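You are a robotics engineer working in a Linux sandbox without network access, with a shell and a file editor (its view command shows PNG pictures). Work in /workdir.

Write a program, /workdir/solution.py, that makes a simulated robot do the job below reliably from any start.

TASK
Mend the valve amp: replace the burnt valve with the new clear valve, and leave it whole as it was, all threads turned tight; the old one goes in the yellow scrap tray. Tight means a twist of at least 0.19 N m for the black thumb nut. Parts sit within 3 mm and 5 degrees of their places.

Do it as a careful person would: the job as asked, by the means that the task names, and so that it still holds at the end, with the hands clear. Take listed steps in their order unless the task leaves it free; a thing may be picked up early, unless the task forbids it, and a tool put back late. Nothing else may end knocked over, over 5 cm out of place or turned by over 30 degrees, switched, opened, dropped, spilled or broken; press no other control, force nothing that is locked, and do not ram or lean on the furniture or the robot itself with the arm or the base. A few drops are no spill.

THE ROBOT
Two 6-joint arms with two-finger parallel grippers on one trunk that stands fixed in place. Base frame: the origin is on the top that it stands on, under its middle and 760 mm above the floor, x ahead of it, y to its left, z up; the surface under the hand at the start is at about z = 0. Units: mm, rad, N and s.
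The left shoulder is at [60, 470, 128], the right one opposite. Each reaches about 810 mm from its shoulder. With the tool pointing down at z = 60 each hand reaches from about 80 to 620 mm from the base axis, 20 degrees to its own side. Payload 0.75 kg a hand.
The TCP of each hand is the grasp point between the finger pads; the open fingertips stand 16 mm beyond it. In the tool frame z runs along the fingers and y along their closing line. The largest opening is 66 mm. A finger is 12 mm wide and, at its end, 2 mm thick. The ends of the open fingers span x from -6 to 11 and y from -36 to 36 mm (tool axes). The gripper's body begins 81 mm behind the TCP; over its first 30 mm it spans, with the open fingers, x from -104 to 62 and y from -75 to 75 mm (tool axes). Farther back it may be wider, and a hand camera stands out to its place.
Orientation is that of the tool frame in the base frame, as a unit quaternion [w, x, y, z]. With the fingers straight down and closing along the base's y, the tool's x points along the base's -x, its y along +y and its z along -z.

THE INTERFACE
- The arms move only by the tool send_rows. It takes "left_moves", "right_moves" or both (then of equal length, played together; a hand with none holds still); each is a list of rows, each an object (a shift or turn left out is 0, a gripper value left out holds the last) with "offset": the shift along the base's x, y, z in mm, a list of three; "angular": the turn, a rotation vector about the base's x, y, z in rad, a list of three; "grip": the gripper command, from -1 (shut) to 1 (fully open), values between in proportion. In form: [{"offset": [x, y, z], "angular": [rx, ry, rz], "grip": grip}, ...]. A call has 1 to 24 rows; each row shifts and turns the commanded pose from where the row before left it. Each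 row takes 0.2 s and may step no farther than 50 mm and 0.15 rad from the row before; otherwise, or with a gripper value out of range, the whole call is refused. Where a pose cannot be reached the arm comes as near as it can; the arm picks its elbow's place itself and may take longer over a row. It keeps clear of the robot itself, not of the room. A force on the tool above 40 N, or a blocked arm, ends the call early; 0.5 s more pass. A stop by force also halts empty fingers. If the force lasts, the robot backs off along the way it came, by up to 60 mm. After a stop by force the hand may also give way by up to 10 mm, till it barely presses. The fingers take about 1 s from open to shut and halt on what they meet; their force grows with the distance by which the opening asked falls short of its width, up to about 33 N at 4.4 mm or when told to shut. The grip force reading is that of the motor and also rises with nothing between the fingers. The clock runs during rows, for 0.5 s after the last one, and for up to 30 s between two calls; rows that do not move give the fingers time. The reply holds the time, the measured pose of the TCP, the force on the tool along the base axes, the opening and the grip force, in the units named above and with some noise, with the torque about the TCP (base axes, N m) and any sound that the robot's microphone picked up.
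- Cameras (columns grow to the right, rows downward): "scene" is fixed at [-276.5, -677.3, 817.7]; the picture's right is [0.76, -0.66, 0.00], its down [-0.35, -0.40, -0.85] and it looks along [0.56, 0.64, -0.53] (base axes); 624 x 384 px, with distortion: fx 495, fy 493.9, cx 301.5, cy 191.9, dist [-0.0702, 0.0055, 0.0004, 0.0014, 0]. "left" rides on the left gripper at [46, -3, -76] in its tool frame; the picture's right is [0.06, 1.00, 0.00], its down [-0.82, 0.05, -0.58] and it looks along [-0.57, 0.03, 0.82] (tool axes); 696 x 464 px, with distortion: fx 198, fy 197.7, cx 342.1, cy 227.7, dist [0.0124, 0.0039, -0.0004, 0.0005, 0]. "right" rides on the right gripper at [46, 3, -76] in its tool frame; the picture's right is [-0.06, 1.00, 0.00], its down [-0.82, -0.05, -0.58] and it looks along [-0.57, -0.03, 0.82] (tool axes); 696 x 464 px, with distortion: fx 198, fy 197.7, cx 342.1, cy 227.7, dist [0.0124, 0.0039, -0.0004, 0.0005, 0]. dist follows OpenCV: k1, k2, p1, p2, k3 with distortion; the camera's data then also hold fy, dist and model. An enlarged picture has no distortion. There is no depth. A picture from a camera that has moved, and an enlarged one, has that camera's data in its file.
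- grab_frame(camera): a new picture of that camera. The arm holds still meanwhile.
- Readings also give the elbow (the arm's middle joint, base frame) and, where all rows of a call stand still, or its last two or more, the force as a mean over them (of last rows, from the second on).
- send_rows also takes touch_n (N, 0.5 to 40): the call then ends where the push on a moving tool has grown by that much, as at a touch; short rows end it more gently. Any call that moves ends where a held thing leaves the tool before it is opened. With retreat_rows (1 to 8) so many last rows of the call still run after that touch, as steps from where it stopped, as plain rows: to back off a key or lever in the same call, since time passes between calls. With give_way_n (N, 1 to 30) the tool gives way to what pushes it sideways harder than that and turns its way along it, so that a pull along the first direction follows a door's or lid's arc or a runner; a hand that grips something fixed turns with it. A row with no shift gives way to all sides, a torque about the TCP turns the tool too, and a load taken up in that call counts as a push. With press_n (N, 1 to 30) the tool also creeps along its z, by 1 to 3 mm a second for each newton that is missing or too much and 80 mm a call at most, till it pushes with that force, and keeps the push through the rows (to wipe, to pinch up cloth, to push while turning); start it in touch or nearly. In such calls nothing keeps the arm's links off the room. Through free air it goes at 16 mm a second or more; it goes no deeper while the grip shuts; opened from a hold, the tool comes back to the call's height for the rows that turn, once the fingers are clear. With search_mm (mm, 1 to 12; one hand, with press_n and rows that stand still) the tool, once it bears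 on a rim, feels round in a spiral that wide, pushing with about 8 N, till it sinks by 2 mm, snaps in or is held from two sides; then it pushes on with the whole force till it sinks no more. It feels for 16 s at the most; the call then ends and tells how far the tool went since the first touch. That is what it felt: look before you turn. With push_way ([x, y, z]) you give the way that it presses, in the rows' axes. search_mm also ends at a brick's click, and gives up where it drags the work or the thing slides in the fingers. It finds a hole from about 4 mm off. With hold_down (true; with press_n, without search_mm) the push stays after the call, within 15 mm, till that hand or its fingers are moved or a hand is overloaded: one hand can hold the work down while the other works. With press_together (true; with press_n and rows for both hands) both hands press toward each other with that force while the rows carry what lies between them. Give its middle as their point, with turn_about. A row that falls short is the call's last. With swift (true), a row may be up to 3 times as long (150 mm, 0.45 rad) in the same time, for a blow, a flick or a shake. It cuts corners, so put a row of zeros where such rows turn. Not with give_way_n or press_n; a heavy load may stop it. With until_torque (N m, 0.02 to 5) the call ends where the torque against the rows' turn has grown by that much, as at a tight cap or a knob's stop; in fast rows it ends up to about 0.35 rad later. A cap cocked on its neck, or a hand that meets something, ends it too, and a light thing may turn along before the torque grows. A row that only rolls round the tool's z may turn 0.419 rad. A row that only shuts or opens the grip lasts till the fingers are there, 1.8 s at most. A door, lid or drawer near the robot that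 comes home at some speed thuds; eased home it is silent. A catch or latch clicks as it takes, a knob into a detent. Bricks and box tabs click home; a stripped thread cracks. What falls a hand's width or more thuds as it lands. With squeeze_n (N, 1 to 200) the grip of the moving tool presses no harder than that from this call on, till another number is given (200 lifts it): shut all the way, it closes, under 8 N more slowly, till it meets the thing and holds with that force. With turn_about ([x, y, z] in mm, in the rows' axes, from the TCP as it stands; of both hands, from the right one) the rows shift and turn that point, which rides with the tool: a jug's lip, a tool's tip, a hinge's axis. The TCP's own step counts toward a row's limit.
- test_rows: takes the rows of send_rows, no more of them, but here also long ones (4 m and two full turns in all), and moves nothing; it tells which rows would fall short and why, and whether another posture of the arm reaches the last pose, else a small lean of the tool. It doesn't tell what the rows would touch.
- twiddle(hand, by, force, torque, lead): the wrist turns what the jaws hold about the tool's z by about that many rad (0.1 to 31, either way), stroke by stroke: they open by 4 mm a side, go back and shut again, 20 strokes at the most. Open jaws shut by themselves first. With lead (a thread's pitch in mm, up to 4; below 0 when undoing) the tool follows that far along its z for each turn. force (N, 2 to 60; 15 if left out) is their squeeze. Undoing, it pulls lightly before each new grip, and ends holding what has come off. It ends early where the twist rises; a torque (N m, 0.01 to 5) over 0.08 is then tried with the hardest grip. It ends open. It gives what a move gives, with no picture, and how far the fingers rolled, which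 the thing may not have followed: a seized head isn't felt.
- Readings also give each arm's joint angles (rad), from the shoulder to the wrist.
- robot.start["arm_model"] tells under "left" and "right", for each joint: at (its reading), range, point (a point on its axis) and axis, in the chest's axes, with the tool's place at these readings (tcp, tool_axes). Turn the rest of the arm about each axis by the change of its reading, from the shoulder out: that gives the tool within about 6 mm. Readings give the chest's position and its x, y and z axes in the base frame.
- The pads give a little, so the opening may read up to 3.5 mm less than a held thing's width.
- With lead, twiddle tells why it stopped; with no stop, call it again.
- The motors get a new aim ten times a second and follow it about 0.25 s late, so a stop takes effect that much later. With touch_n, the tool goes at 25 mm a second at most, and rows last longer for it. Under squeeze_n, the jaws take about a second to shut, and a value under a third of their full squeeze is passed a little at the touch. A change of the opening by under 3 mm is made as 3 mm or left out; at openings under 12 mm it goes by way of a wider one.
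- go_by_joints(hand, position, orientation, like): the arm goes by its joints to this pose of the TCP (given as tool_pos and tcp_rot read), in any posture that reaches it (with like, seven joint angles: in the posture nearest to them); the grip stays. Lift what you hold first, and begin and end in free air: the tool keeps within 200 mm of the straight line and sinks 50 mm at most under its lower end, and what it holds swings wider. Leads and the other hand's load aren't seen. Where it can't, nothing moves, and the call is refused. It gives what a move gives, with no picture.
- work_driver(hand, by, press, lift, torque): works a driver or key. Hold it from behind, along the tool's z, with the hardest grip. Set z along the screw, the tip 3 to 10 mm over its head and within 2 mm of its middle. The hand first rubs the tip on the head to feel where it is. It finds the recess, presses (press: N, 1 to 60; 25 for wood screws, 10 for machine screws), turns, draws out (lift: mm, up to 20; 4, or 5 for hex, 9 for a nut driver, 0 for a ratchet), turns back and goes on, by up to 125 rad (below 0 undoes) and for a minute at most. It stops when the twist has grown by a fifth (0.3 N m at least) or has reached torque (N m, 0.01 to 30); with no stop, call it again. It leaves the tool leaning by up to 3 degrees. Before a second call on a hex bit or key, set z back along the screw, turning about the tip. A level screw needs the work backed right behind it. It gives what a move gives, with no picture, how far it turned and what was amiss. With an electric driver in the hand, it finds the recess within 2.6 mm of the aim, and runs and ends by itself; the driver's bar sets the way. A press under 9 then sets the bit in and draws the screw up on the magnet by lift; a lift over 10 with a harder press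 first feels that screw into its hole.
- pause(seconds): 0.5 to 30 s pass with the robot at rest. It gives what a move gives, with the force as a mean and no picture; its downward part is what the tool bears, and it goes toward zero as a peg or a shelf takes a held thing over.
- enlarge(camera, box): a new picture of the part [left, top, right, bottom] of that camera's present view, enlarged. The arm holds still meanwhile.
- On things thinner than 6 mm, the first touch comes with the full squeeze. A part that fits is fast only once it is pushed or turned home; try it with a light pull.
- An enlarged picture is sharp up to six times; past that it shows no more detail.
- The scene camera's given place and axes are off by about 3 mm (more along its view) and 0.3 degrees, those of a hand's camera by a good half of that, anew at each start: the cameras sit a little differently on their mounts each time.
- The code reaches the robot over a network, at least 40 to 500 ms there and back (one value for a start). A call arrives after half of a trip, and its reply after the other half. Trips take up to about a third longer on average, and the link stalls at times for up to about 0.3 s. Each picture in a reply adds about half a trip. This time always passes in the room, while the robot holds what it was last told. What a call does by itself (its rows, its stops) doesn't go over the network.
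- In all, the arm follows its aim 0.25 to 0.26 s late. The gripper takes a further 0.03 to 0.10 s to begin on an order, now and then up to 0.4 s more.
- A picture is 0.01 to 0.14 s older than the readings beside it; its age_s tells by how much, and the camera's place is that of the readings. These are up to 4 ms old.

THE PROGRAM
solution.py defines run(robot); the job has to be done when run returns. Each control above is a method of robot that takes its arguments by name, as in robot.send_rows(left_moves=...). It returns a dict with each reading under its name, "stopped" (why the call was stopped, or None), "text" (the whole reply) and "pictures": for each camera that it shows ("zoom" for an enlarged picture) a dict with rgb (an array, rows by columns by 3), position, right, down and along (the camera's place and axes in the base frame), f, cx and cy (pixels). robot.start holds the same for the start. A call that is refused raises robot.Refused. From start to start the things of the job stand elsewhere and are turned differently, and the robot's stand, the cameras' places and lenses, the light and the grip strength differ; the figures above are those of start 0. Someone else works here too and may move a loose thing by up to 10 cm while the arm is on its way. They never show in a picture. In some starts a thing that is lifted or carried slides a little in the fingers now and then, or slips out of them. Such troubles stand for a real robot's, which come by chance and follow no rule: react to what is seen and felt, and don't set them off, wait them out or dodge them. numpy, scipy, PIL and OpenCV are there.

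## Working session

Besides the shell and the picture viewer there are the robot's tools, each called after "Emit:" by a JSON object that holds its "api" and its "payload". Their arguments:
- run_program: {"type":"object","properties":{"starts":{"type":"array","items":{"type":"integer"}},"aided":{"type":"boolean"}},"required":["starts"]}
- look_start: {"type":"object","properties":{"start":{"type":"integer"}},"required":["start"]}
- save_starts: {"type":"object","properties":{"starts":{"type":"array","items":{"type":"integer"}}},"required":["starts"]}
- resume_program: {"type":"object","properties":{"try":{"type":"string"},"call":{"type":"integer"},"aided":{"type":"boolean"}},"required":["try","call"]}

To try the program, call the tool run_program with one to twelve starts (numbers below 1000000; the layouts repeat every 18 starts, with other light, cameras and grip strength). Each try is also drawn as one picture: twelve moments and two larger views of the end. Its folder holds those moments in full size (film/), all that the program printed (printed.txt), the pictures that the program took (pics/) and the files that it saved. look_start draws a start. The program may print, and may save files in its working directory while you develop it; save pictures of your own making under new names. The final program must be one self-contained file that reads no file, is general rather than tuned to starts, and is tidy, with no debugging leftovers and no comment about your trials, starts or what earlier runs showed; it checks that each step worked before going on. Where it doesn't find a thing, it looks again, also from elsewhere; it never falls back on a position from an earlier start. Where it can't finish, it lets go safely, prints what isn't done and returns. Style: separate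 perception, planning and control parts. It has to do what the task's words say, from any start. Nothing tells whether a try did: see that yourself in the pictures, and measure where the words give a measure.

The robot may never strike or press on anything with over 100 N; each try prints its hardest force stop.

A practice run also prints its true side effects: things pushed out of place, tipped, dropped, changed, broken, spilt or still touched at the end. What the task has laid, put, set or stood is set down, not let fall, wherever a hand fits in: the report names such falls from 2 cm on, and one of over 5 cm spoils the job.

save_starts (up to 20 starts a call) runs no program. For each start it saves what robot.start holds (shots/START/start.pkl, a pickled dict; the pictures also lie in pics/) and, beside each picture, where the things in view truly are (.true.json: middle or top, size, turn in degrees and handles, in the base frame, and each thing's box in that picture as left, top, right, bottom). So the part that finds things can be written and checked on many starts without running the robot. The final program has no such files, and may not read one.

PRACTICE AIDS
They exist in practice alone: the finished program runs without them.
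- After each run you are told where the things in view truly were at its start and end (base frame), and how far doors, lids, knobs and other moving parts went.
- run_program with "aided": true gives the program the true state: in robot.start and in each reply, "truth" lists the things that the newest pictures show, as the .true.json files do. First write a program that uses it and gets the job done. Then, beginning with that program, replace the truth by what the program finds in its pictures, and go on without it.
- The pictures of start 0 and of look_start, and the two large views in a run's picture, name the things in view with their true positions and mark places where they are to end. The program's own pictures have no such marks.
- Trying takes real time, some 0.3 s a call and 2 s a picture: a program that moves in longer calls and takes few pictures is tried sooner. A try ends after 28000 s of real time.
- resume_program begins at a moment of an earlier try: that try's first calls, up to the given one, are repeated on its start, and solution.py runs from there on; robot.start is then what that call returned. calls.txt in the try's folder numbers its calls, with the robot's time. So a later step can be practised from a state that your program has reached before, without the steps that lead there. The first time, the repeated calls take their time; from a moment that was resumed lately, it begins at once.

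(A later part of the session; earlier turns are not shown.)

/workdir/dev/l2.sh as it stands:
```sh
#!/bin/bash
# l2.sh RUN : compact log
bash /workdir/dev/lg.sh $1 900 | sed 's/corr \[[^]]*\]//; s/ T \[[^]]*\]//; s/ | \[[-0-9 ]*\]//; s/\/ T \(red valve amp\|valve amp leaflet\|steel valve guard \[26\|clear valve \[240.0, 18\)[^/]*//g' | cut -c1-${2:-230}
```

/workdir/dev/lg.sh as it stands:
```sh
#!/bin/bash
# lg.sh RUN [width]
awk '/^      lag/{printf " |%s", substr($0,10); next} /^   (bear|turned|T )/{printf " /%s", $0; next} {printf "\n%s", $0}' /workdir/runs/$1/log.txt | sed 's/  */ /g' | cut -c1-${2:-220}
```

```bash
cd /workdir && cat > dev/l3.sh <<'E'
#!/bin/bash
# l3.sh RUN : very compact log
bash /workdir/dev/l2.sh $1 400 | sed 's/ \(board\|amp\|v0\|v1\):[0-9]*\/[0-9.]*//g; s/ t [0-9.]* p/ p/; s/ op / /; s/sag \[.*//' | grep -v "^- \(travel\|spot\|regrip\)\|bear \|turned\|^ offset" | cut -c1-${2:-200}
E
bash dev/l3.sh 040_start115 | sed -n '/TEST/,$p' | grep -v "^#[0-9]* 2r"
```

```text
** TEST mid 0.1
#216 6r [0.9 23.6 133.6] -0.01 p [223.5 -16.7 251.0] J6 -0.077 F [3.3 -9.0 2.9] 27.4 32.6
#217 1r [0.0 0.0 0.0] 0.00 g41 p [224.4 -18.1 249.5] J6 -0.077 F [2.4 -6.2 3.6] 41.4 0.1 {'heard': 'thud'}
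#218 pause p [224.4 -18.1 249.5] J6 -0.077 F [1.7 -5.9 2.4] 41.4 0.1 
#219 1r [0.0 0.0 0.0] 0.00 g0 p [224.2 -17.4 250.0] J6 -0.077 F [0.6 -2.6 1.4] 0.0 16.9
!! TROUBLE Trouble the new valve has left the fingers
- retreat
#220 1r [0.0 0.0 0.0] 0.00 g16 p [224.7 -18.3 249.4] J6 -0.077 F [1.3 -6.0 3.2] 15.8 0.0
#221 go_by_joints p [224.7 -18.4 243.9] J6 -0.077 F [0.1 -0.1 1.8] 15.8 0.0 
- survey
#222 1r [0.0 0.0 0.0] 0.00 g66 p [225.1 -19.1 241.1] J6 -0.077 F [0.6 -0.6 1.7] 65.5 0.1
#224 3r [0.0 0.0 0.0] 1.08 p [225.5 -20.0 239.7] J6 0.995 F [2.3 -6.8 3.3] 65.5 0.0
#225 9r [18.4 181.7 87.6] 0.21 p [245.9 160.3 334.4] J6 1.009 F [2.3 -4.8 3.3] 65.5 0.1
 discover True [273.1 155.1 12.3 0.0 0.0 0.8] [0.0 -0.2 -0.0 0.0 0.0 0.0] [-0.2 -0.1 0.3 -1.8 -1.4 0.8]
== STEP 7 plug in the new valve call 226
#227 look guard:181/1.00 nut0:32/0.94 nut1:33/0.85 | hand [-19.1 6.3 321.6 -0.8 -0.6 -0.1] 
 not shown new 75/0.04
 patches new ['[229 11 28]', '[319 -84 28]', '[269 -21 28]', '[289 -234 17]']
 confirm True [229.8 10.3 27.1 -29.3 -87.2 -29.0] mid [202.7 30.9 26.7] / T clear valve [188.0, 22.0, 27.0] -149.0 92 / T burnt valve [313.0, -78.0, 31.0] 158.0 92
- stand_up
- reach
#230 14r [-65.0 -122.9 -256.7] -0.59 p [180.6 44.2 83.8] J6 1.503 F [-0.6 -0.3 1.1] 65.5 0.1
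#231 1r [0.0 0.0 0.0] 0.00 g46 p [181.3 45.1 81.1] J6 1.506 F [0.5 0.8 1.1] 45.7 0.0
#232 look new:86/0.62 | hand [-91.8 -113.5 71.6 -24.9 -31.8 -38.7] 
#233 look new:254/0.72 | hand [-91.9 -113.5 71.5 -24.8 -31.7 -38.8] 
#235 7r [4.1 0.7 -39.1] 0.01 p [179.8 36.7 45.9] J6 1.831 F [-4.5 2.8 17.5] 45.7 0.0
#236 look new:102/0.71 | hand [-95.3 -121.7 35.3 -28.3 -33.5 -39.7] 
 settled [1.2 -5.1 6.7 -1.4 13.7 -0.8] beside 7.30 
#245 1r [0.0 0.0 0.0] 0.00 g0 squeeze_n=200 p [177.5 47.0 25.4] J6 2.059 F [-5.5 -0.8 3.7] 27.0 32.9
- lift
#246 4r [-7.5 -8.5 23.8] -0.02 p [179.5 47.7 34.1] J6 2.019 F [-1.9 -1.9 -4.3] 27.0 33.2
#248 look new:27/0.74 | hand [-96.8 -111.0 41.0 -24.3 -47.4 -37.2]  | held [-52.2 -146.1 43.3 -30.2 -88.5 -30.0] grip [-0.2 -0.0 56.8 7.1 39.0 -9.5] / T clear valve [191.0, 22.0, 54.0] -135.0 91
- insert
#249 7r [-4.5 6.6 194.5] -0.02 p [182.7 53.1 243.9] J6 1.223 F [-1.0 0.2 -2.7] 27.0 32.7
#250 6r [0.0 0.0 0.0] -1.44 p [182.6 52.7 247.0] J6 -1.103 F [0.1 -1.9 -1.6] 27.0 33.6
#251 14r [54.6 -78.2 -139.9] 0.67 p [236.6 -24.0 114.0] J6 -1.213 F [-1.2 7.8 -0.3] 27.0 33.4
#252 look new:27/0.93 | hand [-33.0 -180.1 104.2 23.5 -31.6 -143.1]  | held [-33.6 -180.1 47.3 -0.4 0.5 -133.7] grip [-0.3 -0.0 56.9 7.2 39.0 -9.5] / T clear valve [234.0, -30.0, 87.0] -145.0 1
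#253 look new:87/0.94 | hand [-33.0 -179.8 104.0 23.5 -31.7 -143.1]  | held [-33.6 -179.8 47.1 -0.2 0.8 -133.7] grip [-0.4 -0.2 56.9 7.3 38.8 -9.5] / T clear valve [234.0, -30.0, 87.0] -145.0 1
#254 4r [-22.4 -7.1 -7.6] -0.04 p [217.7 -29.9 93.4] J6 -1.164 F [0.7 -11.0 -0.1] 27.0 33.2
#255 look new:27/0.78 | hand [-52.6 -186.0 83.6 22.0 -33.1 -145.7]  | held [-52.7 -185.9 26.7 0.3 0.5 -136.2] grip [-0.4 -0.2 56.9 7.3 38.8 -9.5] / T clear valve [216.0, -37.0, 66.0] -147.0 1
#256 look new:87/0.99 | hand [-52.4 -185.9 83.6 22.0 -33.1 -145.7]  | held [-52.6 -185.9 26.7 0.3 0.5 -136.2] grip [-0.5 -0.2 56.9 7.3 38.8 -9.5] / T clear valve [216.0, -37.0, 66.0] -147.0 1
 settled [-1.1 -0.7 -0.3 0.3 -1.1 0.1] beside 0.52 
#263 4r [0.4 1.0 -14.1] -0.01 p [226.3 -27.4 88.6] J6 -1.161 F [-0.9 6.9 -1.1] 27.0 32.8
#264 7r [-2.9 -1.8 -9.5] -0.00 p [224.0 -28.0 80.9] J6 -1.131 F [-0.3 1.5 0.9] 27.0 33.4
#265 look new:28/0.93 | hand [-47.0 -184.2 71.2 21.8 -32.7 -144.8]  | held [-47.3 -185.0 14.2 -0.3 -0.3 -135.3] grip [-0.4 -0.2 57.0 7.3 38.9 -9.5] / T clear valve [222.0, -35.0, 54.0] -146.0 0
- release
#267 1r [0.0 0.0 0.0] 0.00 g46 p [224.5 -28.3 79.5] J6 -1.131 F [0.7 -6.9 -0.3] 46.1 0.1
#268 8r [0.7 1.0 49.6] -0.01 p [224.0 -26.6 137.4] J6 -1.251 F [-0.5 9.8 -1.5] 46.1 0.0
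#269 look new:27/0.78 | hand [-47.4 -182.2 127.9 21.9 -33.0 -145.0] 
#270 look new:80/0.99 | hand [-47.2 -181.8 128.0 21.9 -33.0 -145.0] 
- reach
#271 16r [1.2 -3.2 10.5] 0.81 p [224.3 -31.4 137.4] J6 -0.347 F [3.5 -9.1 1.1] 46.1 0.0
#272 1r [0.0 0.0 0.0] 0.00 g46 p [224.3 -31.4 137.1] J6 -0.347 F [2.7 -9.3 1.0] 46.1 0.1
#273 look new:56/0.68 | hand [-45.9 -186.1 124.8 -0.4 0.0 -91.3] 
#274 look new:193/0.80 | hand [-46.2 -186.1 124.7 -0.4 -0.0 -91.3] 
#275 3r [-6.4 -0.7 -18.9] 0.01 p [222.0 -30.6 119.0] J6 -0.330 F [2.1 -6.2 0.4] 46.1 0.0
#276 7r [7.7 2.8 -57.1] 0.01 p [224.3 -29.7 76.8] J6 -0.330 F [0.4 -0.6 0.7] 46.1 0.2
#277 look new:114/0.68 | hand [-46.8 -184.2 64.8 0.2 -0.1 -90.6] 
 settled [0.7 -1.9 1.0 -0.6 -0.2 0.0] beside 1.88 
#283 1r [0.0 0.0 0.0] 0.00 g0 squeeze_n=200 p [223.3 -29.0 77.2] J6 -0.328 F [1.7 -4.1 1.6] 27.4 33.3
- lift
#284 5r [0.6 -1.5 24.5] 0.00 p [222.9 -28.3 90.9] J6 -0.328 F [-0.4 0.1 -3.3] 27.4 33.4
#286 look new:65/0.80 | hand [-48.7 -181.5 97.9 0.3 0.1 -90.6]  | held [-48.9 -182.2 47.0 -0.2 0.0 -135.5] grip [-0.5 -0.4 50.9 -0.2 0.3 45.0] / T clear valve [221.0, -33.0, 87.0] -146.0 0
- insert
#287 5r [-2.9 9.0 135.5] -0.01 p [222.8 -26.0 251.8] J6 -0.328 F [2.9 -9.8 3.1] 27.4 33.6
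#288 6r [0.0 0.0 0.0] 2.17 p [222.8 -25.6 254.1] J6 1.861 F [2.7 -7.6 2.7] 27.4 32.9
#289 9r [23.2 138.8 -104.5] 0.18 p [243.6 116.9 163.8] J6 1.868 F [1.1 -0.4 1.4] 27.4 33.4
#290 look new:66/0.83 | hand [-24.9 -36.5 151.3 -0.5 0.2 45.1]  | held [-24.3 -36.3 100.4 -0.3 -0.2 0.2] grip [-0.5 -0.5 50.8 -0.2 0.3 45.0] / T clear valve [244.0, 113.0, 139.0] -11.0 0
#291 look new:204/0.89 | hand [-24.8 -36.8 151.2 -0.5 0.1 45.1]  | held [-24.2 -36.5 100.6 -0.2 -0.2 0.2] grip [-0.3 -0.4 50.6 -0.3 0.4 45.0] / T clear valve [244.0, 113.0, 139.0] -11.0 0
#292 4r [-2.2 -0.6 -20.6] -0.01 p [243.2 117.2 142.5] J6 1.868 F [1.0 0.0 2.5] 27.4 33.1
#293 look new:64/0.86 | hand [-25.4 -36.4 130.1 -0.0 0.4 45.0]  | held [-25.2 -35.8 79.3 0.3 0.1 0.1] grip [-0.3 -0.4 50.7 -0.3 0.3 45.0] / T clear valve [243.0, 113.0, 118.0] -11.0 0
#294 look new:204/0.91 | hand [-25.7 -36.8 130.0 -0.1 0.4 45.1]  | held [-25.3 -36.1 79.4 0.3 0.0 0.1] grip [-0.4 -0.5 50.6 -0.3 0.3 45.0] / T clear valve [243.0, 113.0, 118.0] -11.0 0
 settled [0.0 0.2 -3.5 0.3 0.4 -0.1] beside 0.26 
#298 6r [0.6 -0.7 -14.2] -0.00 p [243.9 117.1 134.6] J6 1.869 F [-2.5 3.5 3.6] 27.4 32.4
#299 look new:65/0.83 | hand [-24.7 -36.4 122.2 0.1 0.1 45.0]  | held [-24.6 -35.9 71.2 0.2 0.1 0.0] grip [-0.2 -0.3 51.0 -0.1 0.1 45.0] / T clear valve [244.0, 113.0, 111.0] -11.0 1
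#308 look new:65/0.74 | hand [-25.5 -36.7 113.8 -0.1 0.2 44.9]  | held [-25.2 -36.2 63.0 0.0 0.0 -0.0] grip [-0.3 -0.4 50.7 -0.1 0.1 45.0] / T clear valve [244.0, 113.0, 103.0] -11.0 0
- release
#310 1r [0.0 0.0 0.0] 0.00 g46 p [243.1 117.0 126.1] J6 1.871 F [-1.3 2.5 -1.8] 46.4 0.1
#311 8r [-0.4 0.4 65.6] -0.01 p [243.8 115.5 186.4] J6 1.871 F [0.4 -0.3 -2.2] 46.4 0.0
#312 look guard:41/0.98 new:57/0.72 | hand [-24.7 -37.9 174.0 -0.6 -0.3 44.9] 
#313 look new:190/0.90 | hand [-24.6 -38.2 173.8 -0.6 -0.3 44.8] 
== STEP 8 put the guard back call 313
cpu 13.52925112
```

View /workdir/runs/040_start115/film.png

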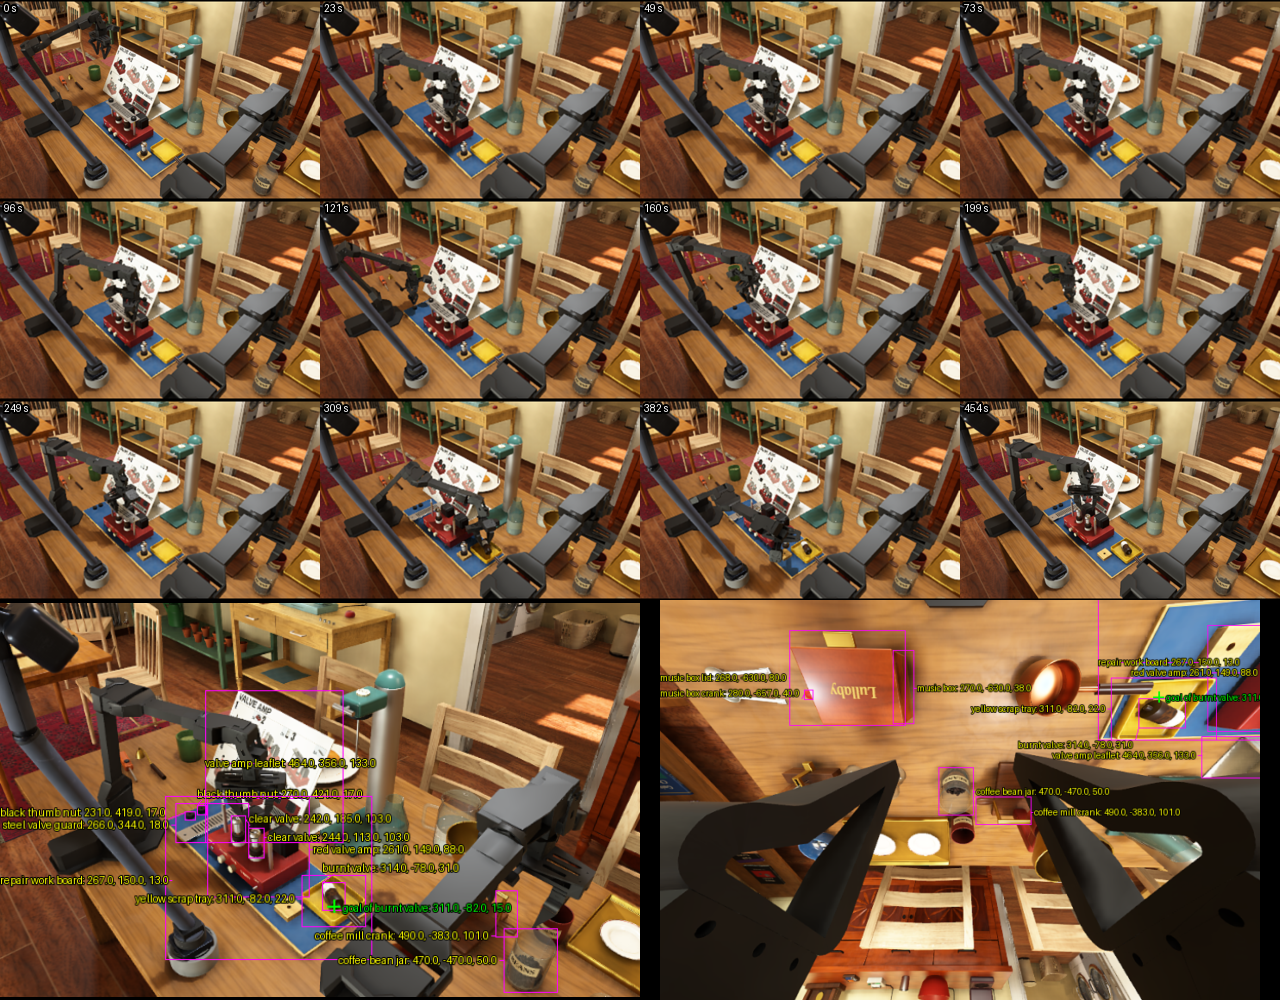

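```bash
cd /workdir && wc -l src/*.py && cat src/p1_geometry.py src/p2_parts.py
```

```text
  166 src/p1_geometry.py
  108 src/p2_parts.py
  361 src/p3_perception.py
  334 src/p3_search.py
  225 src/p4_planning.py
  225 src/p5_control.py
  511 src/p6_job.py
 1930 total
"""Mend the valve amp: guard off, burnt valve to the scrap tray, new valve in, guard and nuts back.

Units are mm, rad, N and s. Poses are 4 x 4 matrices, twists are (shift, turn) six-vectors.
"""
from contextlib import suppress

import cv2
import numpy as np
from numpy.linalg import norm
from scipy.ndimage import gaussian_filter1d
from scipy.spatial import ConvexHull, cKDTree
from scipy.spatial.transform import Rotation

DEG = np.pi / 180
UP = np.array([0.0, 0.0, 1.0])


class Trouble(Exception):
    """A step did not work."""


# ======================================================================================
# Geometry
# ======================================================================================

def rot(vector):
    return cv2.Rodrigues(np.array(vector, float))[0]


def rotvec(matrix):
    return Rotation.from_matrix(matrix).as_rotvec()


def frame(rotation=None, origin=(0, 0, 0)):
    pose = np.eye(4)
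    pose[:3, 3] = origin
    if rotation is not None:
        pose[:3, :3] = rotation
    return pose


def quaternion_frame(quaternion, origin):
    return frame(Rotation.from_quat(np.roll(quaternion, -1)).as_matrix(), origin)


def quaternion_of(pose):
    return np.roll(Rotation.from_matrix(pose[:3, :3]).as_quat(), 1)


def axes_frame(axes, origin):
    return frame(Rotation.from_matrix(np.array(axes, float).T).as_matrix(), origin)


def shift(x=0.0, y=0.0, z=0.0):
    return frame(None, (x, y, z))


def upright(origin, yaw=0.0):
    return frame(rot((0, 0, yaw)), origin)


def small(twist):
    return frame(rot(twist[3:]), twist[:3])


def inverse(pose):
    return frame(pose[:3, :3].T, -pose[:3, :3].T @ pose[:3, 3])


def apply(pose, points):
    return np.asarray(points, float) @ pose[:3, :3].T + pose[:3, 3]


def gap(start, goal):
    """The shift and turn, in base axes, that lead from one pose to another."""
    return np.r_[goal[:3, 3] - start[:3, 3], rotvec(goal[:3, :3] @ start[:3, :3].T)]


def moved(pose, twist):
    return frame(rot(twist[3:]) @ pose[:3, :3], pose[:3, 3] + twist[:3])


def twist_map(pose):
    """Maps a twist in a frame's own axes to the same motion about the base's origin."""
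    result = np.zeros((6, 6))
    result[:3, :3] = result[3:, 3:] = pose[:3, :3]
    result[:3, 3:] = np.cross(pose[:3, 3], pose[:3, :3].T).T
    return result


def yaw_of(pose):
    """The heading that lies square to the frame's y axis."""
    return np.arctan2(-pose[0, 1], pose[1, 1])


def tilt_of(pose):
    return np.arccos(min(abs(pose[2, 2]), 1.0))


def raised(pose, height):
    return shift(z=height) @ pose


def heading_way(yaw):
    return np.array([np.cos(yaw), np.sin(yaw), 0.0])


def spread(sideways, height, tilt=0.0, yaw=0.0):
    """The standard deviations of a pose, given in mm and degrees."""
    return np.array([sideways, sideways, height, tilt * DEG, tilt * DEG, yaw * DEG])


def wrap(angle, period=2 * np.pi):
    return (angle + period / 2) % period - period / 2


def pointing_down(point, yaw, lean=0.0):
    """A tool pose with the camera behind the fingers, which lean forward along the heading."""
    return frame(rot((0, 0, yaw)) @ rot((0, np.pi - lean, 0)), point)


class Chain:
    """The kinematics of one arm, from the robot's own description of it."""

    def __init__(self, start, side):
        model = start["arm_model"][side]
        chest = axes_frame(start["chest axes"], start["chest position"])
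        self.live = [i for i, axis in enumerate(model["axis"]) if norm(axis) > 0.5]
        self.zero = np.array(model["at"])[self.live]
        self.limits = np.array(model["range"])[self.live]
        self.points = apply(chest, np.array(model["point"])[self.live])
        axes = np.array(model["axis"])[self.live] @ chest[:3, :3].T
        self.axes = axes / norm(axes, axis=1, keepdims=True)
        self.tool = chest @ axes_frame(model["tool_axes"], model["tcp"])
        self.shoulder = self.points[1]

    def forward(self, joints):
        """The tool's pose, and each joint's twist about the base's origin as a column."""
        pose, axes, points = np.eye(4), [], []
        for axis, point, angle in zip(self.axes, self.points, joints - self.zero):
            axes.append(pose[:3, :3] @ axis)
            points.append(apply(pose, point))
            turn = rot(axis * angle)
            pose = pose @ frame(turn, point - turn @ point)
        return pose @ self.tool, np.hstack([np.cross(points, axes), axes]).T

    def solve(self, goal, joints):
        """The joint angles next to the given ones that reach the goal, or None."""
        for _ in range(25):
            pose, twists = self.forward(joints)
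            error = gap(pose, goal)
            if norm(error[:3]) < 0.01 and norm(error[3:]) < 5e-5:
                return joints
            twists[:3] += np.cross(twists[3:].T, pose[:3, 3]).T
            step = np.linalg.lstsq(twists, error, rcond=None)[0]
            joints = joints + step * min(1.0, 0.4 / norm(step))
        return None

    def torques(self, joints, force):
        """The joint torques (N m) with which the tool exerts this force."""
        pose, twists = self.forward(joints)
        return (twists[:3].T + np.cross(twists[3:].T, pose[:3, 3])) @ force / 1000

    def allows(self, joints, margin=0.05):
        return joints is not None and bool(np.all((joints > self.limits[:, 0] + margin)
                                                  & (joints < self.limits[:, 1] - margin)))


# ======================================================================================
# The parts: their shapes, each in its own frame with z up
# ======================================================================================

class Solid:
    """A convex piece of a part, or a flat marking on it.

    The cue says how its outline stands out in a picture (None: it only hides other things);
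    clear is how far from that outline, in mm, no other edge can be taken for it.
    """

    def __init__(self, points, cue=None, clear=0.0, opaque=True):
        self.points, self.cue, self.clear, self.opaque = np.array(points, float), cue, clear, opaque
        self.planes, self.skin = None, self.points
        if np.ptp(self.points[:, 2]) > 0:
            hull = ConvexHull(self.points)
            self.planes = np.unique(hull.equations.round(5), axis=0)
            steps = np.ceil(np.ptp(self.points, axis=0).max() / 5)
            mixes = [(a, b, steps - a - b) for a in np.arange(steps + 1) for b in np.arange(steps + 1 - a)]
            skin = (np.array(mixes) / steps @ self.points[hull.simplices]).reshape(-1, 3)
            self.skin = skin[np.unique(np.round(skin / 5), axis=0, return_index=True)[1]]


def box(half_x, half_y, heights, at=(0, 0), radius=0.0):
    """The corners of a box whose upright edges may be rounded."""
    angles = np.radians([a + b for a in (0, 90, 180, 270) for b in (1, 30, 60, 89)])
    ways = np.column_stack([np.cos(angles), np.sin(angles)])
    rim = at + np.sign(ways) * (half_x - radius, half_y - radius) + radius * ways
    return [(x, y, z) for x, y in np.unique(rim, axis=0) for z in heights]


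def soft_box(half_x, half_y, heights, at, radius):
    """The corners of a box whose upright and upper edges are rounded."""
    points = box(half_x, half_y, heights[:1], at, radius)
    for angle in np.radians([0, 30, 60, 90]):
        inset = radius * (1 - np.cos(angle))
        points += box(half_x - inset, half_y - inset, [heights[1] - radius * (1 - np.sin(angle))], at, radius - inset)
    return points


def lathe(profile, at=(0, 0)):
    angles = np.arange(32) * np.pi / 16
    return [(at[0] + r * np.cos(a), at[1] + r * np.sin(a), z) for r, z in profile for a in angles]


def cylinder(radius, heights, at=(0, 0)):
    return lathe([(radius, z) for z in heights], at)


MAT_HALF = (95.4, 295.1)
MAT_HEIGHT = 11.0
BLOCK_AT = (-44.8, -185.0)
BLOCK_HEIGHT = 14.1
CHASSIS_HALF = (69.95, 114.75)
CHASSIS_HEIGHT = 50.3
STUDS = ((-25.0, -92.0), (-25.0, 92.0))
STUD_HEIGHT = 153.0
SOCKETS = ((-25.0, -36.0), (-25.0, 36.0))
SOCKET_HEIGHT = 62.5
GUARD_AT = (-25.0, 0.0)
GUARD_HALF = (23.9, 105.85)
GUARD_HEIGHT = 141.0
GUARD_PLATE = 2.2
GUARD_DEPTH = 13.0
SLOT_PITCH = 9.0
NUT_RADIUS = 12.25
NUT_HEIGHT = 12.0
THREAD_LENGTH = 6.0
THREAD_PITCH = 1.0
VALVE_RADIUS = 15.8
GLASS_RADIUS = 14.45
VALVE_HEIGHT = 68.0
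PIN_LENGTH = 11.5
CONTACT_LENGTH = 8.5
TRAY_HALF = (51.0, 51.0)
TRAY_FLOOR = 4.0
TRAY_HEIGHT = 20.0

BOARD = [Solid(box(*MAT_HALF, [0]), "blue", 60),
         Solid(box(23.9, 23.9, [0, BLOCK_HEIGHT], BLOCK_AT), "warm", 15)]
AMP = [Solid(soft_box(*CHASSIS_HALF, [7.7, CHASSIS_HEIGHT], (0, 0), 3), "red", 60),
       Solid(box(7, 100, [14, 34], (-77, 0))),
       *(Solid(box(20.5, 31.6, [CHASSIS_HEIGHT, 95.1], (43, y), 1), "dark", 4) for y in (-55, 55)),
       *(Solid(soft_box(25, 21.7, [CHASSIS_HEIGHT, 101], (43, y), 6)) for y in (-55, 55)),
       *(Solid(cylinder(17.1, [CHASSIS_HEIGHT, SOCKET_HEIGHT], at)) for at in SOCKETS),
       *(Solid(cylinder(17.1, [SOCKET_HEIGHT], at), "light", 4) for at in SOCKETS),
       *(Solid(cylinder(4.6, [SOCKET_HEIGHT], at), "dark", 2.5) for at in SOCKETS),
       *(Solid(cylinder(5.4, [CHASSIS_HEIGHT, GUARD_HEIGHT - 3], at), "any", 3) for at in STUDS),
       *(Solid(cylinder(3, [GUARD_HEIGHT - 3, STUD_HEIGHT - 1.5], at)) for at in STUDS),
       *(Solid(cylinder(2.05, [STUD_HEIGHT], at), "light", 1.5) for at in STUDS)]
GUARD = [Solid(box(*GUARD_HALF, [-GUARD_PLATE, 0]), "any", 8),
         Solid(box(GUARD_HALF[0], 80, [-GUARD_DEPTH, -GUARD_PLATE])),
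         *(Solid(box(15.92, 1.94, [0], (0, SLOT_PITCH * i)), "dark", 2.5) for i in range(-7, 8))]
NUT = [Solid(cylinder(NUT_RADIUS, [0, NUT_HEIGHT]), "any", 6),
       Solid(cylinder(NUT_RADIUS, [NUT_HEIGHT]), "any", 3),
       Solid(cylinder(3.2, [NUT_HEIGHT]), "dark", 3)]
BULB = [(13, 15), (GLASS_RADIUS, 17.5), (GLASS_RADIUS, 56), (12.5, 63), (3, VALVE_HEIGHT)]
VALVE = [Solid(cylinder(VALVE_RADIUS, [0, 15]), "dark", 4),
         Solid(lathe(BULB), "any", 4)]
CLEAR_VALVE = [VALVE[0],
               Solid(lathe(BULB), "any", 3, opaque=False),
               Solid(lathe([(12, 51), *BULB[2:]])),
               Solid(cylinder(8.8, [23.5, 50.5]), "any", 1.5)]
TRAY = [Solid(box(*TRAY_HALF, [0, TRAY_FLOOR])),
        *(Solid(box(2, TRAY_HALF[1], [0, TRAY_HEIGHT], (side * (TRAY_HALF[0] - 2), 0))) for side in (-1, 1)),
        *(Solid(box(TRAY_HALF[0], 2, [0, TRAY_HEIGHT], (0, side * (TRAY_HALF[1] - 2)))) for side in (-1, 1))]
```

```bash
cd /workdir && cat src/p3_perception.py
```

```text
# ======================================================================================
# Perception
# ======================================================================================

def brightness(rgb):
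    return rgb.sum(-1) + 45.0


CUES = {
    "blue": lambda c: 3 * (c[..., 2] - c[..., 0]) / brightness(c),
    "warm": lambda c: 3 * (c[..., 0] - c[..., 2]) / brightness(c),
    "red": lambda c: 3 * (c[..., 0] - (c[..., 1] + c[..., 2]) / 2) / brightness(c),
    "light": lambda c: np.log(brightness(c)),
    "dark": lambda c: -np.log(brightness(c)),
}


def hue_within(centre, width, least_saturation, least_value):
    return lambda h, s, v: (abs(wrap(h - centre, 360)) < width) & (s > least_saturation) & (v > least_value)


COLOURS = {
    "red": hue_within(0, 13, 0.4, 0.1),
    "blue": hue_within(210, 30, 0.2, 0.08),
    "warm": hue_within(45, 23, 0.1, 0.15),
    "yellow": hue_within(56, 10, 0.45, 0.3),
    "glaring": lambda h, s, v: v > 0.9,
    "grey": lambda h, s, v: s * v < 0.22 * v + 0.03,
    "dark": lambda h, s, v: v < 0.65 * cv2.morphologyEx(v, cv2.MORPH_CLOSE, np.ones((35, 35), np.uint8)),
}


class Picture:
    """One picture with its lens. Points are given in the camera's own frame."""

    def __init__(self, data):
        self.rgb = np.asarray(data["rgb"], np.float32)
        self.size = np.array(self.rgb.shape[1::-1])
        self.focal = np.array([data["f"], data.get("fy", data["f"])])
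        self.centre = np.array([data["cx"], data["cy"]])
        self.dist = np.array(data.get("dist", np.zeros(5)), float)
        self.pose = axes_frame([data["right"], data["down"], data["along"]], data["position"])
        self.lens = np.eye(4)

    def project(self, points):
        depth = np.maximum(points[..., 2], 1.0)
        x, y = points[..., 0] / depth, points[..., 1] / depth
        k1, k2, p1, p2, k3 = self.dist
        r2 = np.minimum(x * x + y * y, 6.0)
        gain = 1 + r2 * (k1 + r2 * (k2 + r2 * k3))
        bent = np.stack([x * gain + 2 * p1 * x * y + p2 * (r2 + 2 * x * x),
                         y * gain + 2 * p2 * x * y + p1 * (r2 + 2 * y * y)], -1)
        return bent * self.focal + self.centre

    def shows(self, points, border=4):
        pixels = self.project(points)
        inside = np.all((pixels > border) & (pixels < self.size - 1 - border), axis=-1)
        return inside & (points[..., 2] > 15)

    def colours(self, pixels):
        pixels = pixels.astype(np.float32)
        return cv2.remap(self.rgb, pixels[..., 0], pixels[..., 1], cv2.INTER_LINEAR,
                         borderMode=cv2.BORDER_REPLICATE)

    def mask(self, colour):
        """Where the picture has this colour."""
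        smooth = cv2.GaussianBlur(self.rgb, (0, 0), 0.8) / 255
        return COLOURS[colour](*cv2.split(cv2.cvtColor(smooth, cv2.COLOR_RGB2HSV)))

    def find_edges(self, pixels, normals, cue, reach):
        """Searches along each outward normal; gives the way to the best edge, and its strength."""
        steps = np.arange(-reach - 4, reach + 4.01, 0.5)
        lines = pixels[:, None] + steps[:, None] * normals[:, None]
        along = normals[:, None, ::-1] * (-1, 1)
        profile = sum(self.colours(lines + k * along) for k in (-1, 0, 1)) / 3
        change = 2 * gaussian_filter1d(profile, 1.5, axis=1, order=1)
        if cue == "any":
            strength = 1.7 * norm(change, axis=2) / gaussian_filter1d(brightness(profile), 3, axis=1)
        else:
            strength = -2 * gaussian_filter1d(CUES[cue](profile), 2, axis=1, order=1)
        rows = np.arange(len(pixels))
        best = 8 + np.argmax((strength * np.exp(-0.35 * (steps / reach) ** 2))[:, 8:-8], axis=1)
        slope = np.einsum("nsc,nc->ns", change, profile[rows, best + 4] - profile[rows, best - 4])
        near = best[:, None] + np.arange(-3, 4)
        peak = near[rows, np.argmax(slope[rows[:, None], near], axis=1)]
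        before, at, after = (slope[rows, peak + k] for k in (-1, 0, 1))
        fraction = np.clip(0.5 * (before - after) / np.minimum(before - 2 * at + after, -1e-6), -1, 1)
        return steps[peak] + 0.5 * fraction, strength[rows, best]


class Body:
    """A rigid thing whose pose is estimated, relative to the thing that carries it."""

    def __init__(self, name, solids, slot):
        self.name, self.kind, self.solids, self.slot = name, name.split()[-1], solids, slot
        self.parent, self.seat, self.located, self.last_seen = None, np.eye(4), False, np.zeros(3)


class World:
    """One Kalman filter over the arm's reading errors, the camera's mount and all parts' poses."""

    JOINT_ERROR = np.array([1.5, 1.5, 1.5, 2.5, 2.5, 3.0]) * DEG
    HAND_ERROR = np.array([0.7, 0.7, 0.7, 0.4 * DEG, 0.4 * DEG, 0.4 * DEG])
    MOUNT_ERROR = np.array([1.2, 1.2, 1.2, 0.2 * DEG, 0.2 * DEG, 0.2 * DEG])

    def __init__(self, chain, mount):
        self.chain, self.joints, self.opening = chain, chain.zero, 66.0
        self.roll = mount[0, 0]
        self.state, self.cov = np.zeros(6), np.diag(self.JOINT_ERROR ** 2)
        self.bodies = []
        self.hand, self.camera = self.add("hand", []), self.add("camera", [])
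        self.put(self.hand, None, np.eye(4), self.HAND_ERROR)
        self.put(self.camera, self.hand, mount, self.MOUNT_ERROR)

    def add(self, name, solids):
        body = Body(name, solids, slice(len(self.state), len(self.state) + 6))
        self.state, self.cov = np.pad(self.state, (0, 6)), np.pad(self.cov, (0, 6))
        self.bodies.append(body)
        return body

    @property
    def parts(self):
        return [body for body in self.bodies if body.solids and body.located]

    def put(self, body, parent, seat, doubt):
        """Starts a body's estimate anew, at this pose on this parent."""
        body.parent, body.seat, body.located = parent, seat, True
        self.state[body.slot] = self.cov[body.slot] = self.cov[:, body.slot] = 0
        self.loosen(body, doubt)

    def loosen(self, body, doubt):
        self.cov[body.slot, body.slot] += np.diag(np.square(doubt))

    def snapshot(self):
        return self.state.copy(), self.cov.copy(), [(body.parent, body.seat, body.located) for body in self.bodies]

    def restore(self, snapshot):
        self.state, self.cov = snapshot[0].copy(), snapshot[1].copy()
        for body, placing in zip(self.bodies, snapshot[2]):
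            body.parent, body.seat, body.located = placing

    def follow(self, joints, opening):
        """Takes new joint readings; what was known of the hand's local error fades as it moves."""
        kept, slot = np.exp(-norm(joints - self.joints) / 0.3), self.hand.slot
        self.joints, self.opening = joints, opening
        self.state[slot] *= kept
        self.cov[slot] *= kept
        self.cov[:, slot] *= kept
        self.loosen(self.hand, self.HAND_ERROR * np.sqrt(1 - kept ** 2))

    def layout(self, state):
        """Each body's pose, and how it moves with the state."""
        result = {None: (np.eye(4), np.zeros((6, len(state))))}

        def place(body):
            if body not in result:
                base, sway = place(body.parent)
                sway = sway.copy()
                if body is self.hand:
                    base, sway[:, :6] = self.chain.forward(self.joints + state[:6])
                pose = base @ body.seat @ small(state[body.slot])
                sway[:, body.slot] = twist_map(frame((base @ body.seat)[:3, :3], pose[:3, 3]))
                result[body] = pose, sway
            return result[body]

        for body in self.bodies:
            place(body)
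        return result

    def pose(self, body, on=None):
        layout = self.layout(self.state)
        return inverse(layout[on][0]) @ layout[body][0]

    def joints_for(self, pose, near):
        """The joint readings at which the hand truly has this pose, or None."""
        offsets = self.state[:6]
        joints = self.chain.solve(pose @ inverse(small(self.state[self.hand.slot])), near + offsets)
        return None if joints is None else joints - offsets

    def behind_fingers(self, points):
        """Which points (camera frame) lie behind the fingers, at their present opening."""
        x, y = np.moveaxis(points[..., :2] / np.maximum(points[..., 2:], 1.0), -1, 0)
        across, down = abs(x + self.roll * y), y - self.roll * x + 0.228
        tip = self.opening * 0.0052
        return (down > -0.04 + 0.08 * (across - tip)) & (across > tip * (1 + 1.08 * np.maximum(down, 0)) - 0.035)


class Edges:
    """Points on a solid's outline (in its body's frame), and where the picture shows them."""

    def __init__(self, body, solid, points, pixels, normals, found):
        self.body, self.solid, self.points = body, solid, points
        self.pixels, self.normals, self.found = pixels, normals, found


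class Fit:
    """Brings the outlines of the parts onto the edges in a picture of the hand's camera."""

    SPACING = 6.0

    def __init__(self, world, picture):
        self.world, self.picture = world, picture
        self.state, self.cov, self.edges = world.state, world.cov, []

    def outline(self, solid, to_view):
        """Evenly spread points of a solid's silhouette, with their pixels and outward normals."""
        corners = apply(to_view, solid.points)
        if corners[:, 2].max() < 15:
            return None
        eye = inverse(to_view)[:3, 3]
        towards = solid.points - eye
        if solid.planes is None:
            if eye[2] < solid.points[0, 2] + 1:
                return None
            axis = np.array([0, 0, -1.0])
        else:
            axis = -solid.planes[np.argmax(solid.planes @ np.r_[eye, 1]), :3]
        if (towards @ axis).min() < 1:
            return None
        side = np.cross(axis, np.eye(3)[np.argmin(abs(axis))])
        flat = towards @ np.column_stack([side, np.cross(axis, side)]) / (towards @ axis)[:, None]
        ring = solid.points[ConvexHull(flat).vertices]
        ring = np.vstack([ring, ring[:1]])
        run = np.r_[0, np.cumsum(norm(np.diff(ring, axis=0), axis=1))]
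        depth = max(norm(towards, axis=1).min(), 60.0)
        count = int(np.clip(run[-1] * self.picture.focal[0] / depth / self.SPACING, 12, 260))
        at = (np.arange(count) + 0.5) * run[-1] / count
        points, ahead, behind = (np.column_stack([np.interp(at + d, run, c, period=run[-1]) for c in ring.T])
                                 for d in (0, 0.4 * run[-1] / count, -0.4 * run[-1] / count))
        straight = norm(ahead - behind, axis=1) > 0.77 * run[-1] / count
        keep = straight & self.picture.shows(apply(to_view, points))
        pixels, ahead, behind = (self.picture.project(apply(to_view, p[keep])) for p in (points, ahead, behind))
        normals = (ahead - behind)[:, ::-1] * (1, -1)
        return points[keep], pixels, normals / (norm(normals, axis=1, keepdims=True) + 1e-9)

    def hidden(self, points, layout, margin=0.0):
        """Which of these points (base frame) the fingers or other solids hide from the camera."""
        camera = layout[self.world.camera][0]
        result = self.world.behind_fingers(apply(inverse(camera), points))
        for body in self.world.parts:
            to_body = inverse(layout[body][0])
            eye, ends = apply(to_body, camera[:3, 3]), apply(to_body, points)
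            length = norm(ends - eye, axis=1)
            for solid in body.solids:
                if solid.planes is None or not solid.opaque:
                    continue
                height = solid.planes @ np.r_[eye, 1] - margin
                rate = (ends - eye) @ solid.planes[:, :3].T
                cross = -height / np.where(abs(rate) < 1e-9, 1e-9, rate)
                enters = np.where(rate < 0, cross, 0).max(1)
                leaves = np.where(rate >= 0, cross, np.inf).min(1)
                result |= (enters < leaves) & (enters < 1 - (1.5 + 2 * margin) / length)
        return result

    def visible(self, solids):
        """The outlines of these (body, solid) pairs as far as they are in view: body, solid, points, pixels, normals."""
        layout = self.world.layout(self.state)
        to_camera = inverse(layout[self.world.camera][0] @ self.picture.lens)
        drawn = [(body, solid, self.outline(solid, to_camera @ layout[body][0])) for body, solid in solids]
        drawn = [(body, solid, outline) for body, solid, outline in drawn if outline and len(outline[0])]
        if not drawn:
            return []
        points = [apply(layout[body][0], outline[0]) for body, _, outline in drawn]
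        seen = np.split(~self.hidden(np.vstack(points), layout), np.cumsum([len(each) for each in points])[:-1])
        return [(body, solid, *(values[keep] for values in outline))
                for (body, solid, outline), keep in zip(drawn, seen) if keep.any()]

    def match(self, reach):
        """Looks for the edges of all solids that can't be mistaken within this reach (pixels)."""
        layout, solids = self.world.layout(self.state), []
        for body in self.world.parts:
            for solid in body.solids:
                depth = norm(apply(layout[body][0], solid.points.mean(0)) - layout[self.world.camera][0][:3, 3])
                if solid.cue and reach <= max(2.5, solid.clear * self.picture.focal[0] / depth):
                    solids.append((body, solid))
        self.edges = []
        for body, solid, points, pixels, normals in self.visible(solids):
            way, strength = self.picture.find_edges(pixels, normals, solid.cue, reach)
            self.edges.append(Edges(body, solid, points, pixels + way[:, None] * normals, normals, strength > 0.04))

    def slide(self, body, reach):
        """Shifts a body's outline sideways by up to reach mm. Gives the best contrast along it, and that shift."""
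        steps = np.arange(-reach, reach + 0.1, 1.5)
        shifts = np.stack(np.meshgrid(steps, steps, [0.0]), -1).reshape(-1, 3)
        to_camera = inverse(self.world.pose(self.world.camera) @ self.picture.lens)
        total, count = np.zeros(len(shifts)), 20
        for _, solid, points, _, normals in self.visible([(body, solid) for solid in body.solids if solid.cue]):
            pixels = self.picture.project(apply(to_camera, apply(self.world.pose(body), points) + shifts[:, None]))
            inner, outer = (self.picture.colours(pixels + way * normals) for way in (-2, 2))
            contrast = (1.7 * norm(inner - outer, axis=-1) / brightness((inner + outer) / 2) if solid.cue == "any"
                        else CUES[solid.cue](inner) - CUES[solid.cue](outer))
            total, count = total + np.clip(contrast, 0, 0.4).sum(1), count + len(points)
        return total.max() / count, shifts[np.argmax(total)]

    def misfit(self, edges, layout):
        """The misfit in pixels, its change with the state, and the misfit that is to be expected."""
        (pose, sway), (camera, camera_sway) = layout[edges.body], layout[self.world.camera]
        camera = camera @ self.picture.lens
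        points = apply(pose, edges.points)
        seen = apply(inverse(camera), points)
        error = np.sum((self.picture.project(seen) - edges.pixels) * edges.normals, axis=1)
        scale = self.picture.focal[0] / seen[:, 2:]
        pull = scale * np.column_stack([edges.normals, -np.sum(edges.normals * seen[:, :2], axis=1) / seen[:, 2]])
        pull = pull @ camera[:3, :3].T
        slope = np.hstack([pull, np.cross(points, pull)]) @ (sway - camera_sway)
        return error, slope, np.hypot(0.35, 0.15 * norm(pull, axis=1))

    def solve(self, reach):
        prior, cov = self.world.state, self.world.cov
        for _ in range(4 if self.edges else 0):
            layout = self.world.layout(self.state)
            error, slope, noise = map(np.concatenate, zip(*(self.misfit(e, layout) for e in self.edges)))
            noise = np.maximum(noise, reach / 8)
            weight = np.concatenate([e.found for e in self.edges]) / (1 + (error / noise) ** 2) / (3 * noise) ** 2
            information = slope.T @ (slope * weight[:, None])
            self.cov = np.linalg.solve(np.eye(len(prior)) + cov @ information, cov)
            self.state = prior + self.cov @ (slope.T @ (weight * (slope @ (self.state - prior) - error)))

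    def doubt(self):
        """The angle by which the least certain part may lie off its expected place in the view."""
        layout, angles = self.world.layout(self.state), [1.2 * DEG]
        camera, camera_sway = layout[self.world.camera]
        for body in self.world.parts:
            pose, sway = layout[body]
            sway, way = sway - camera_sway, pose[:3, 3] - camera[:3, 3]
            sway = np.cross((sway[:3] + np.cross(sway[3:].T, pose[:3, 3]).T).T, way / (way @ way))
            angles.append(2 * np.sqrt(np.trace(sway.T @ self.cov @ sway)))
        return min(max(angles), 6 * DEG)

    def track(self):
        """Fits from coarse to fine."""
        reach = self.doubt() * self.picture.focal[0]
        while True:
            self.match(max(round(reach), 2))
            self.solve(reach)
            if reach < 1.5:
                return self
            reach *= 0.55

    def agreement(self, *things):
        """How many outline points of these bodies or solids are in view, and the share that lies on edges."""
        layout, good = self.world.layout(self.state), [np.zeros(0)]
        for edges in self.edges:
            if edges.body in things or edges.solid in things:
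                error, _, noise = self.misfit(edges, layout)
                good.append(edges.found & (abs(error) < 2 * noise))
        good = np.concatenate(good)
        return len(good), good.sum() / max(len(good), 1)

    def shows(self, thing, share=0.55):
        count, good = self.agreement(thing)
        return count >= 12 and good >= share

    def score(self, *bodies):
        count, good = self.agreement(*bodies)
        return count * (good - 0.4)

    def accept(self):
        self.world.state, self.world.cov = self.state.copy(), (self.cov + self.cov.T) / 2
```

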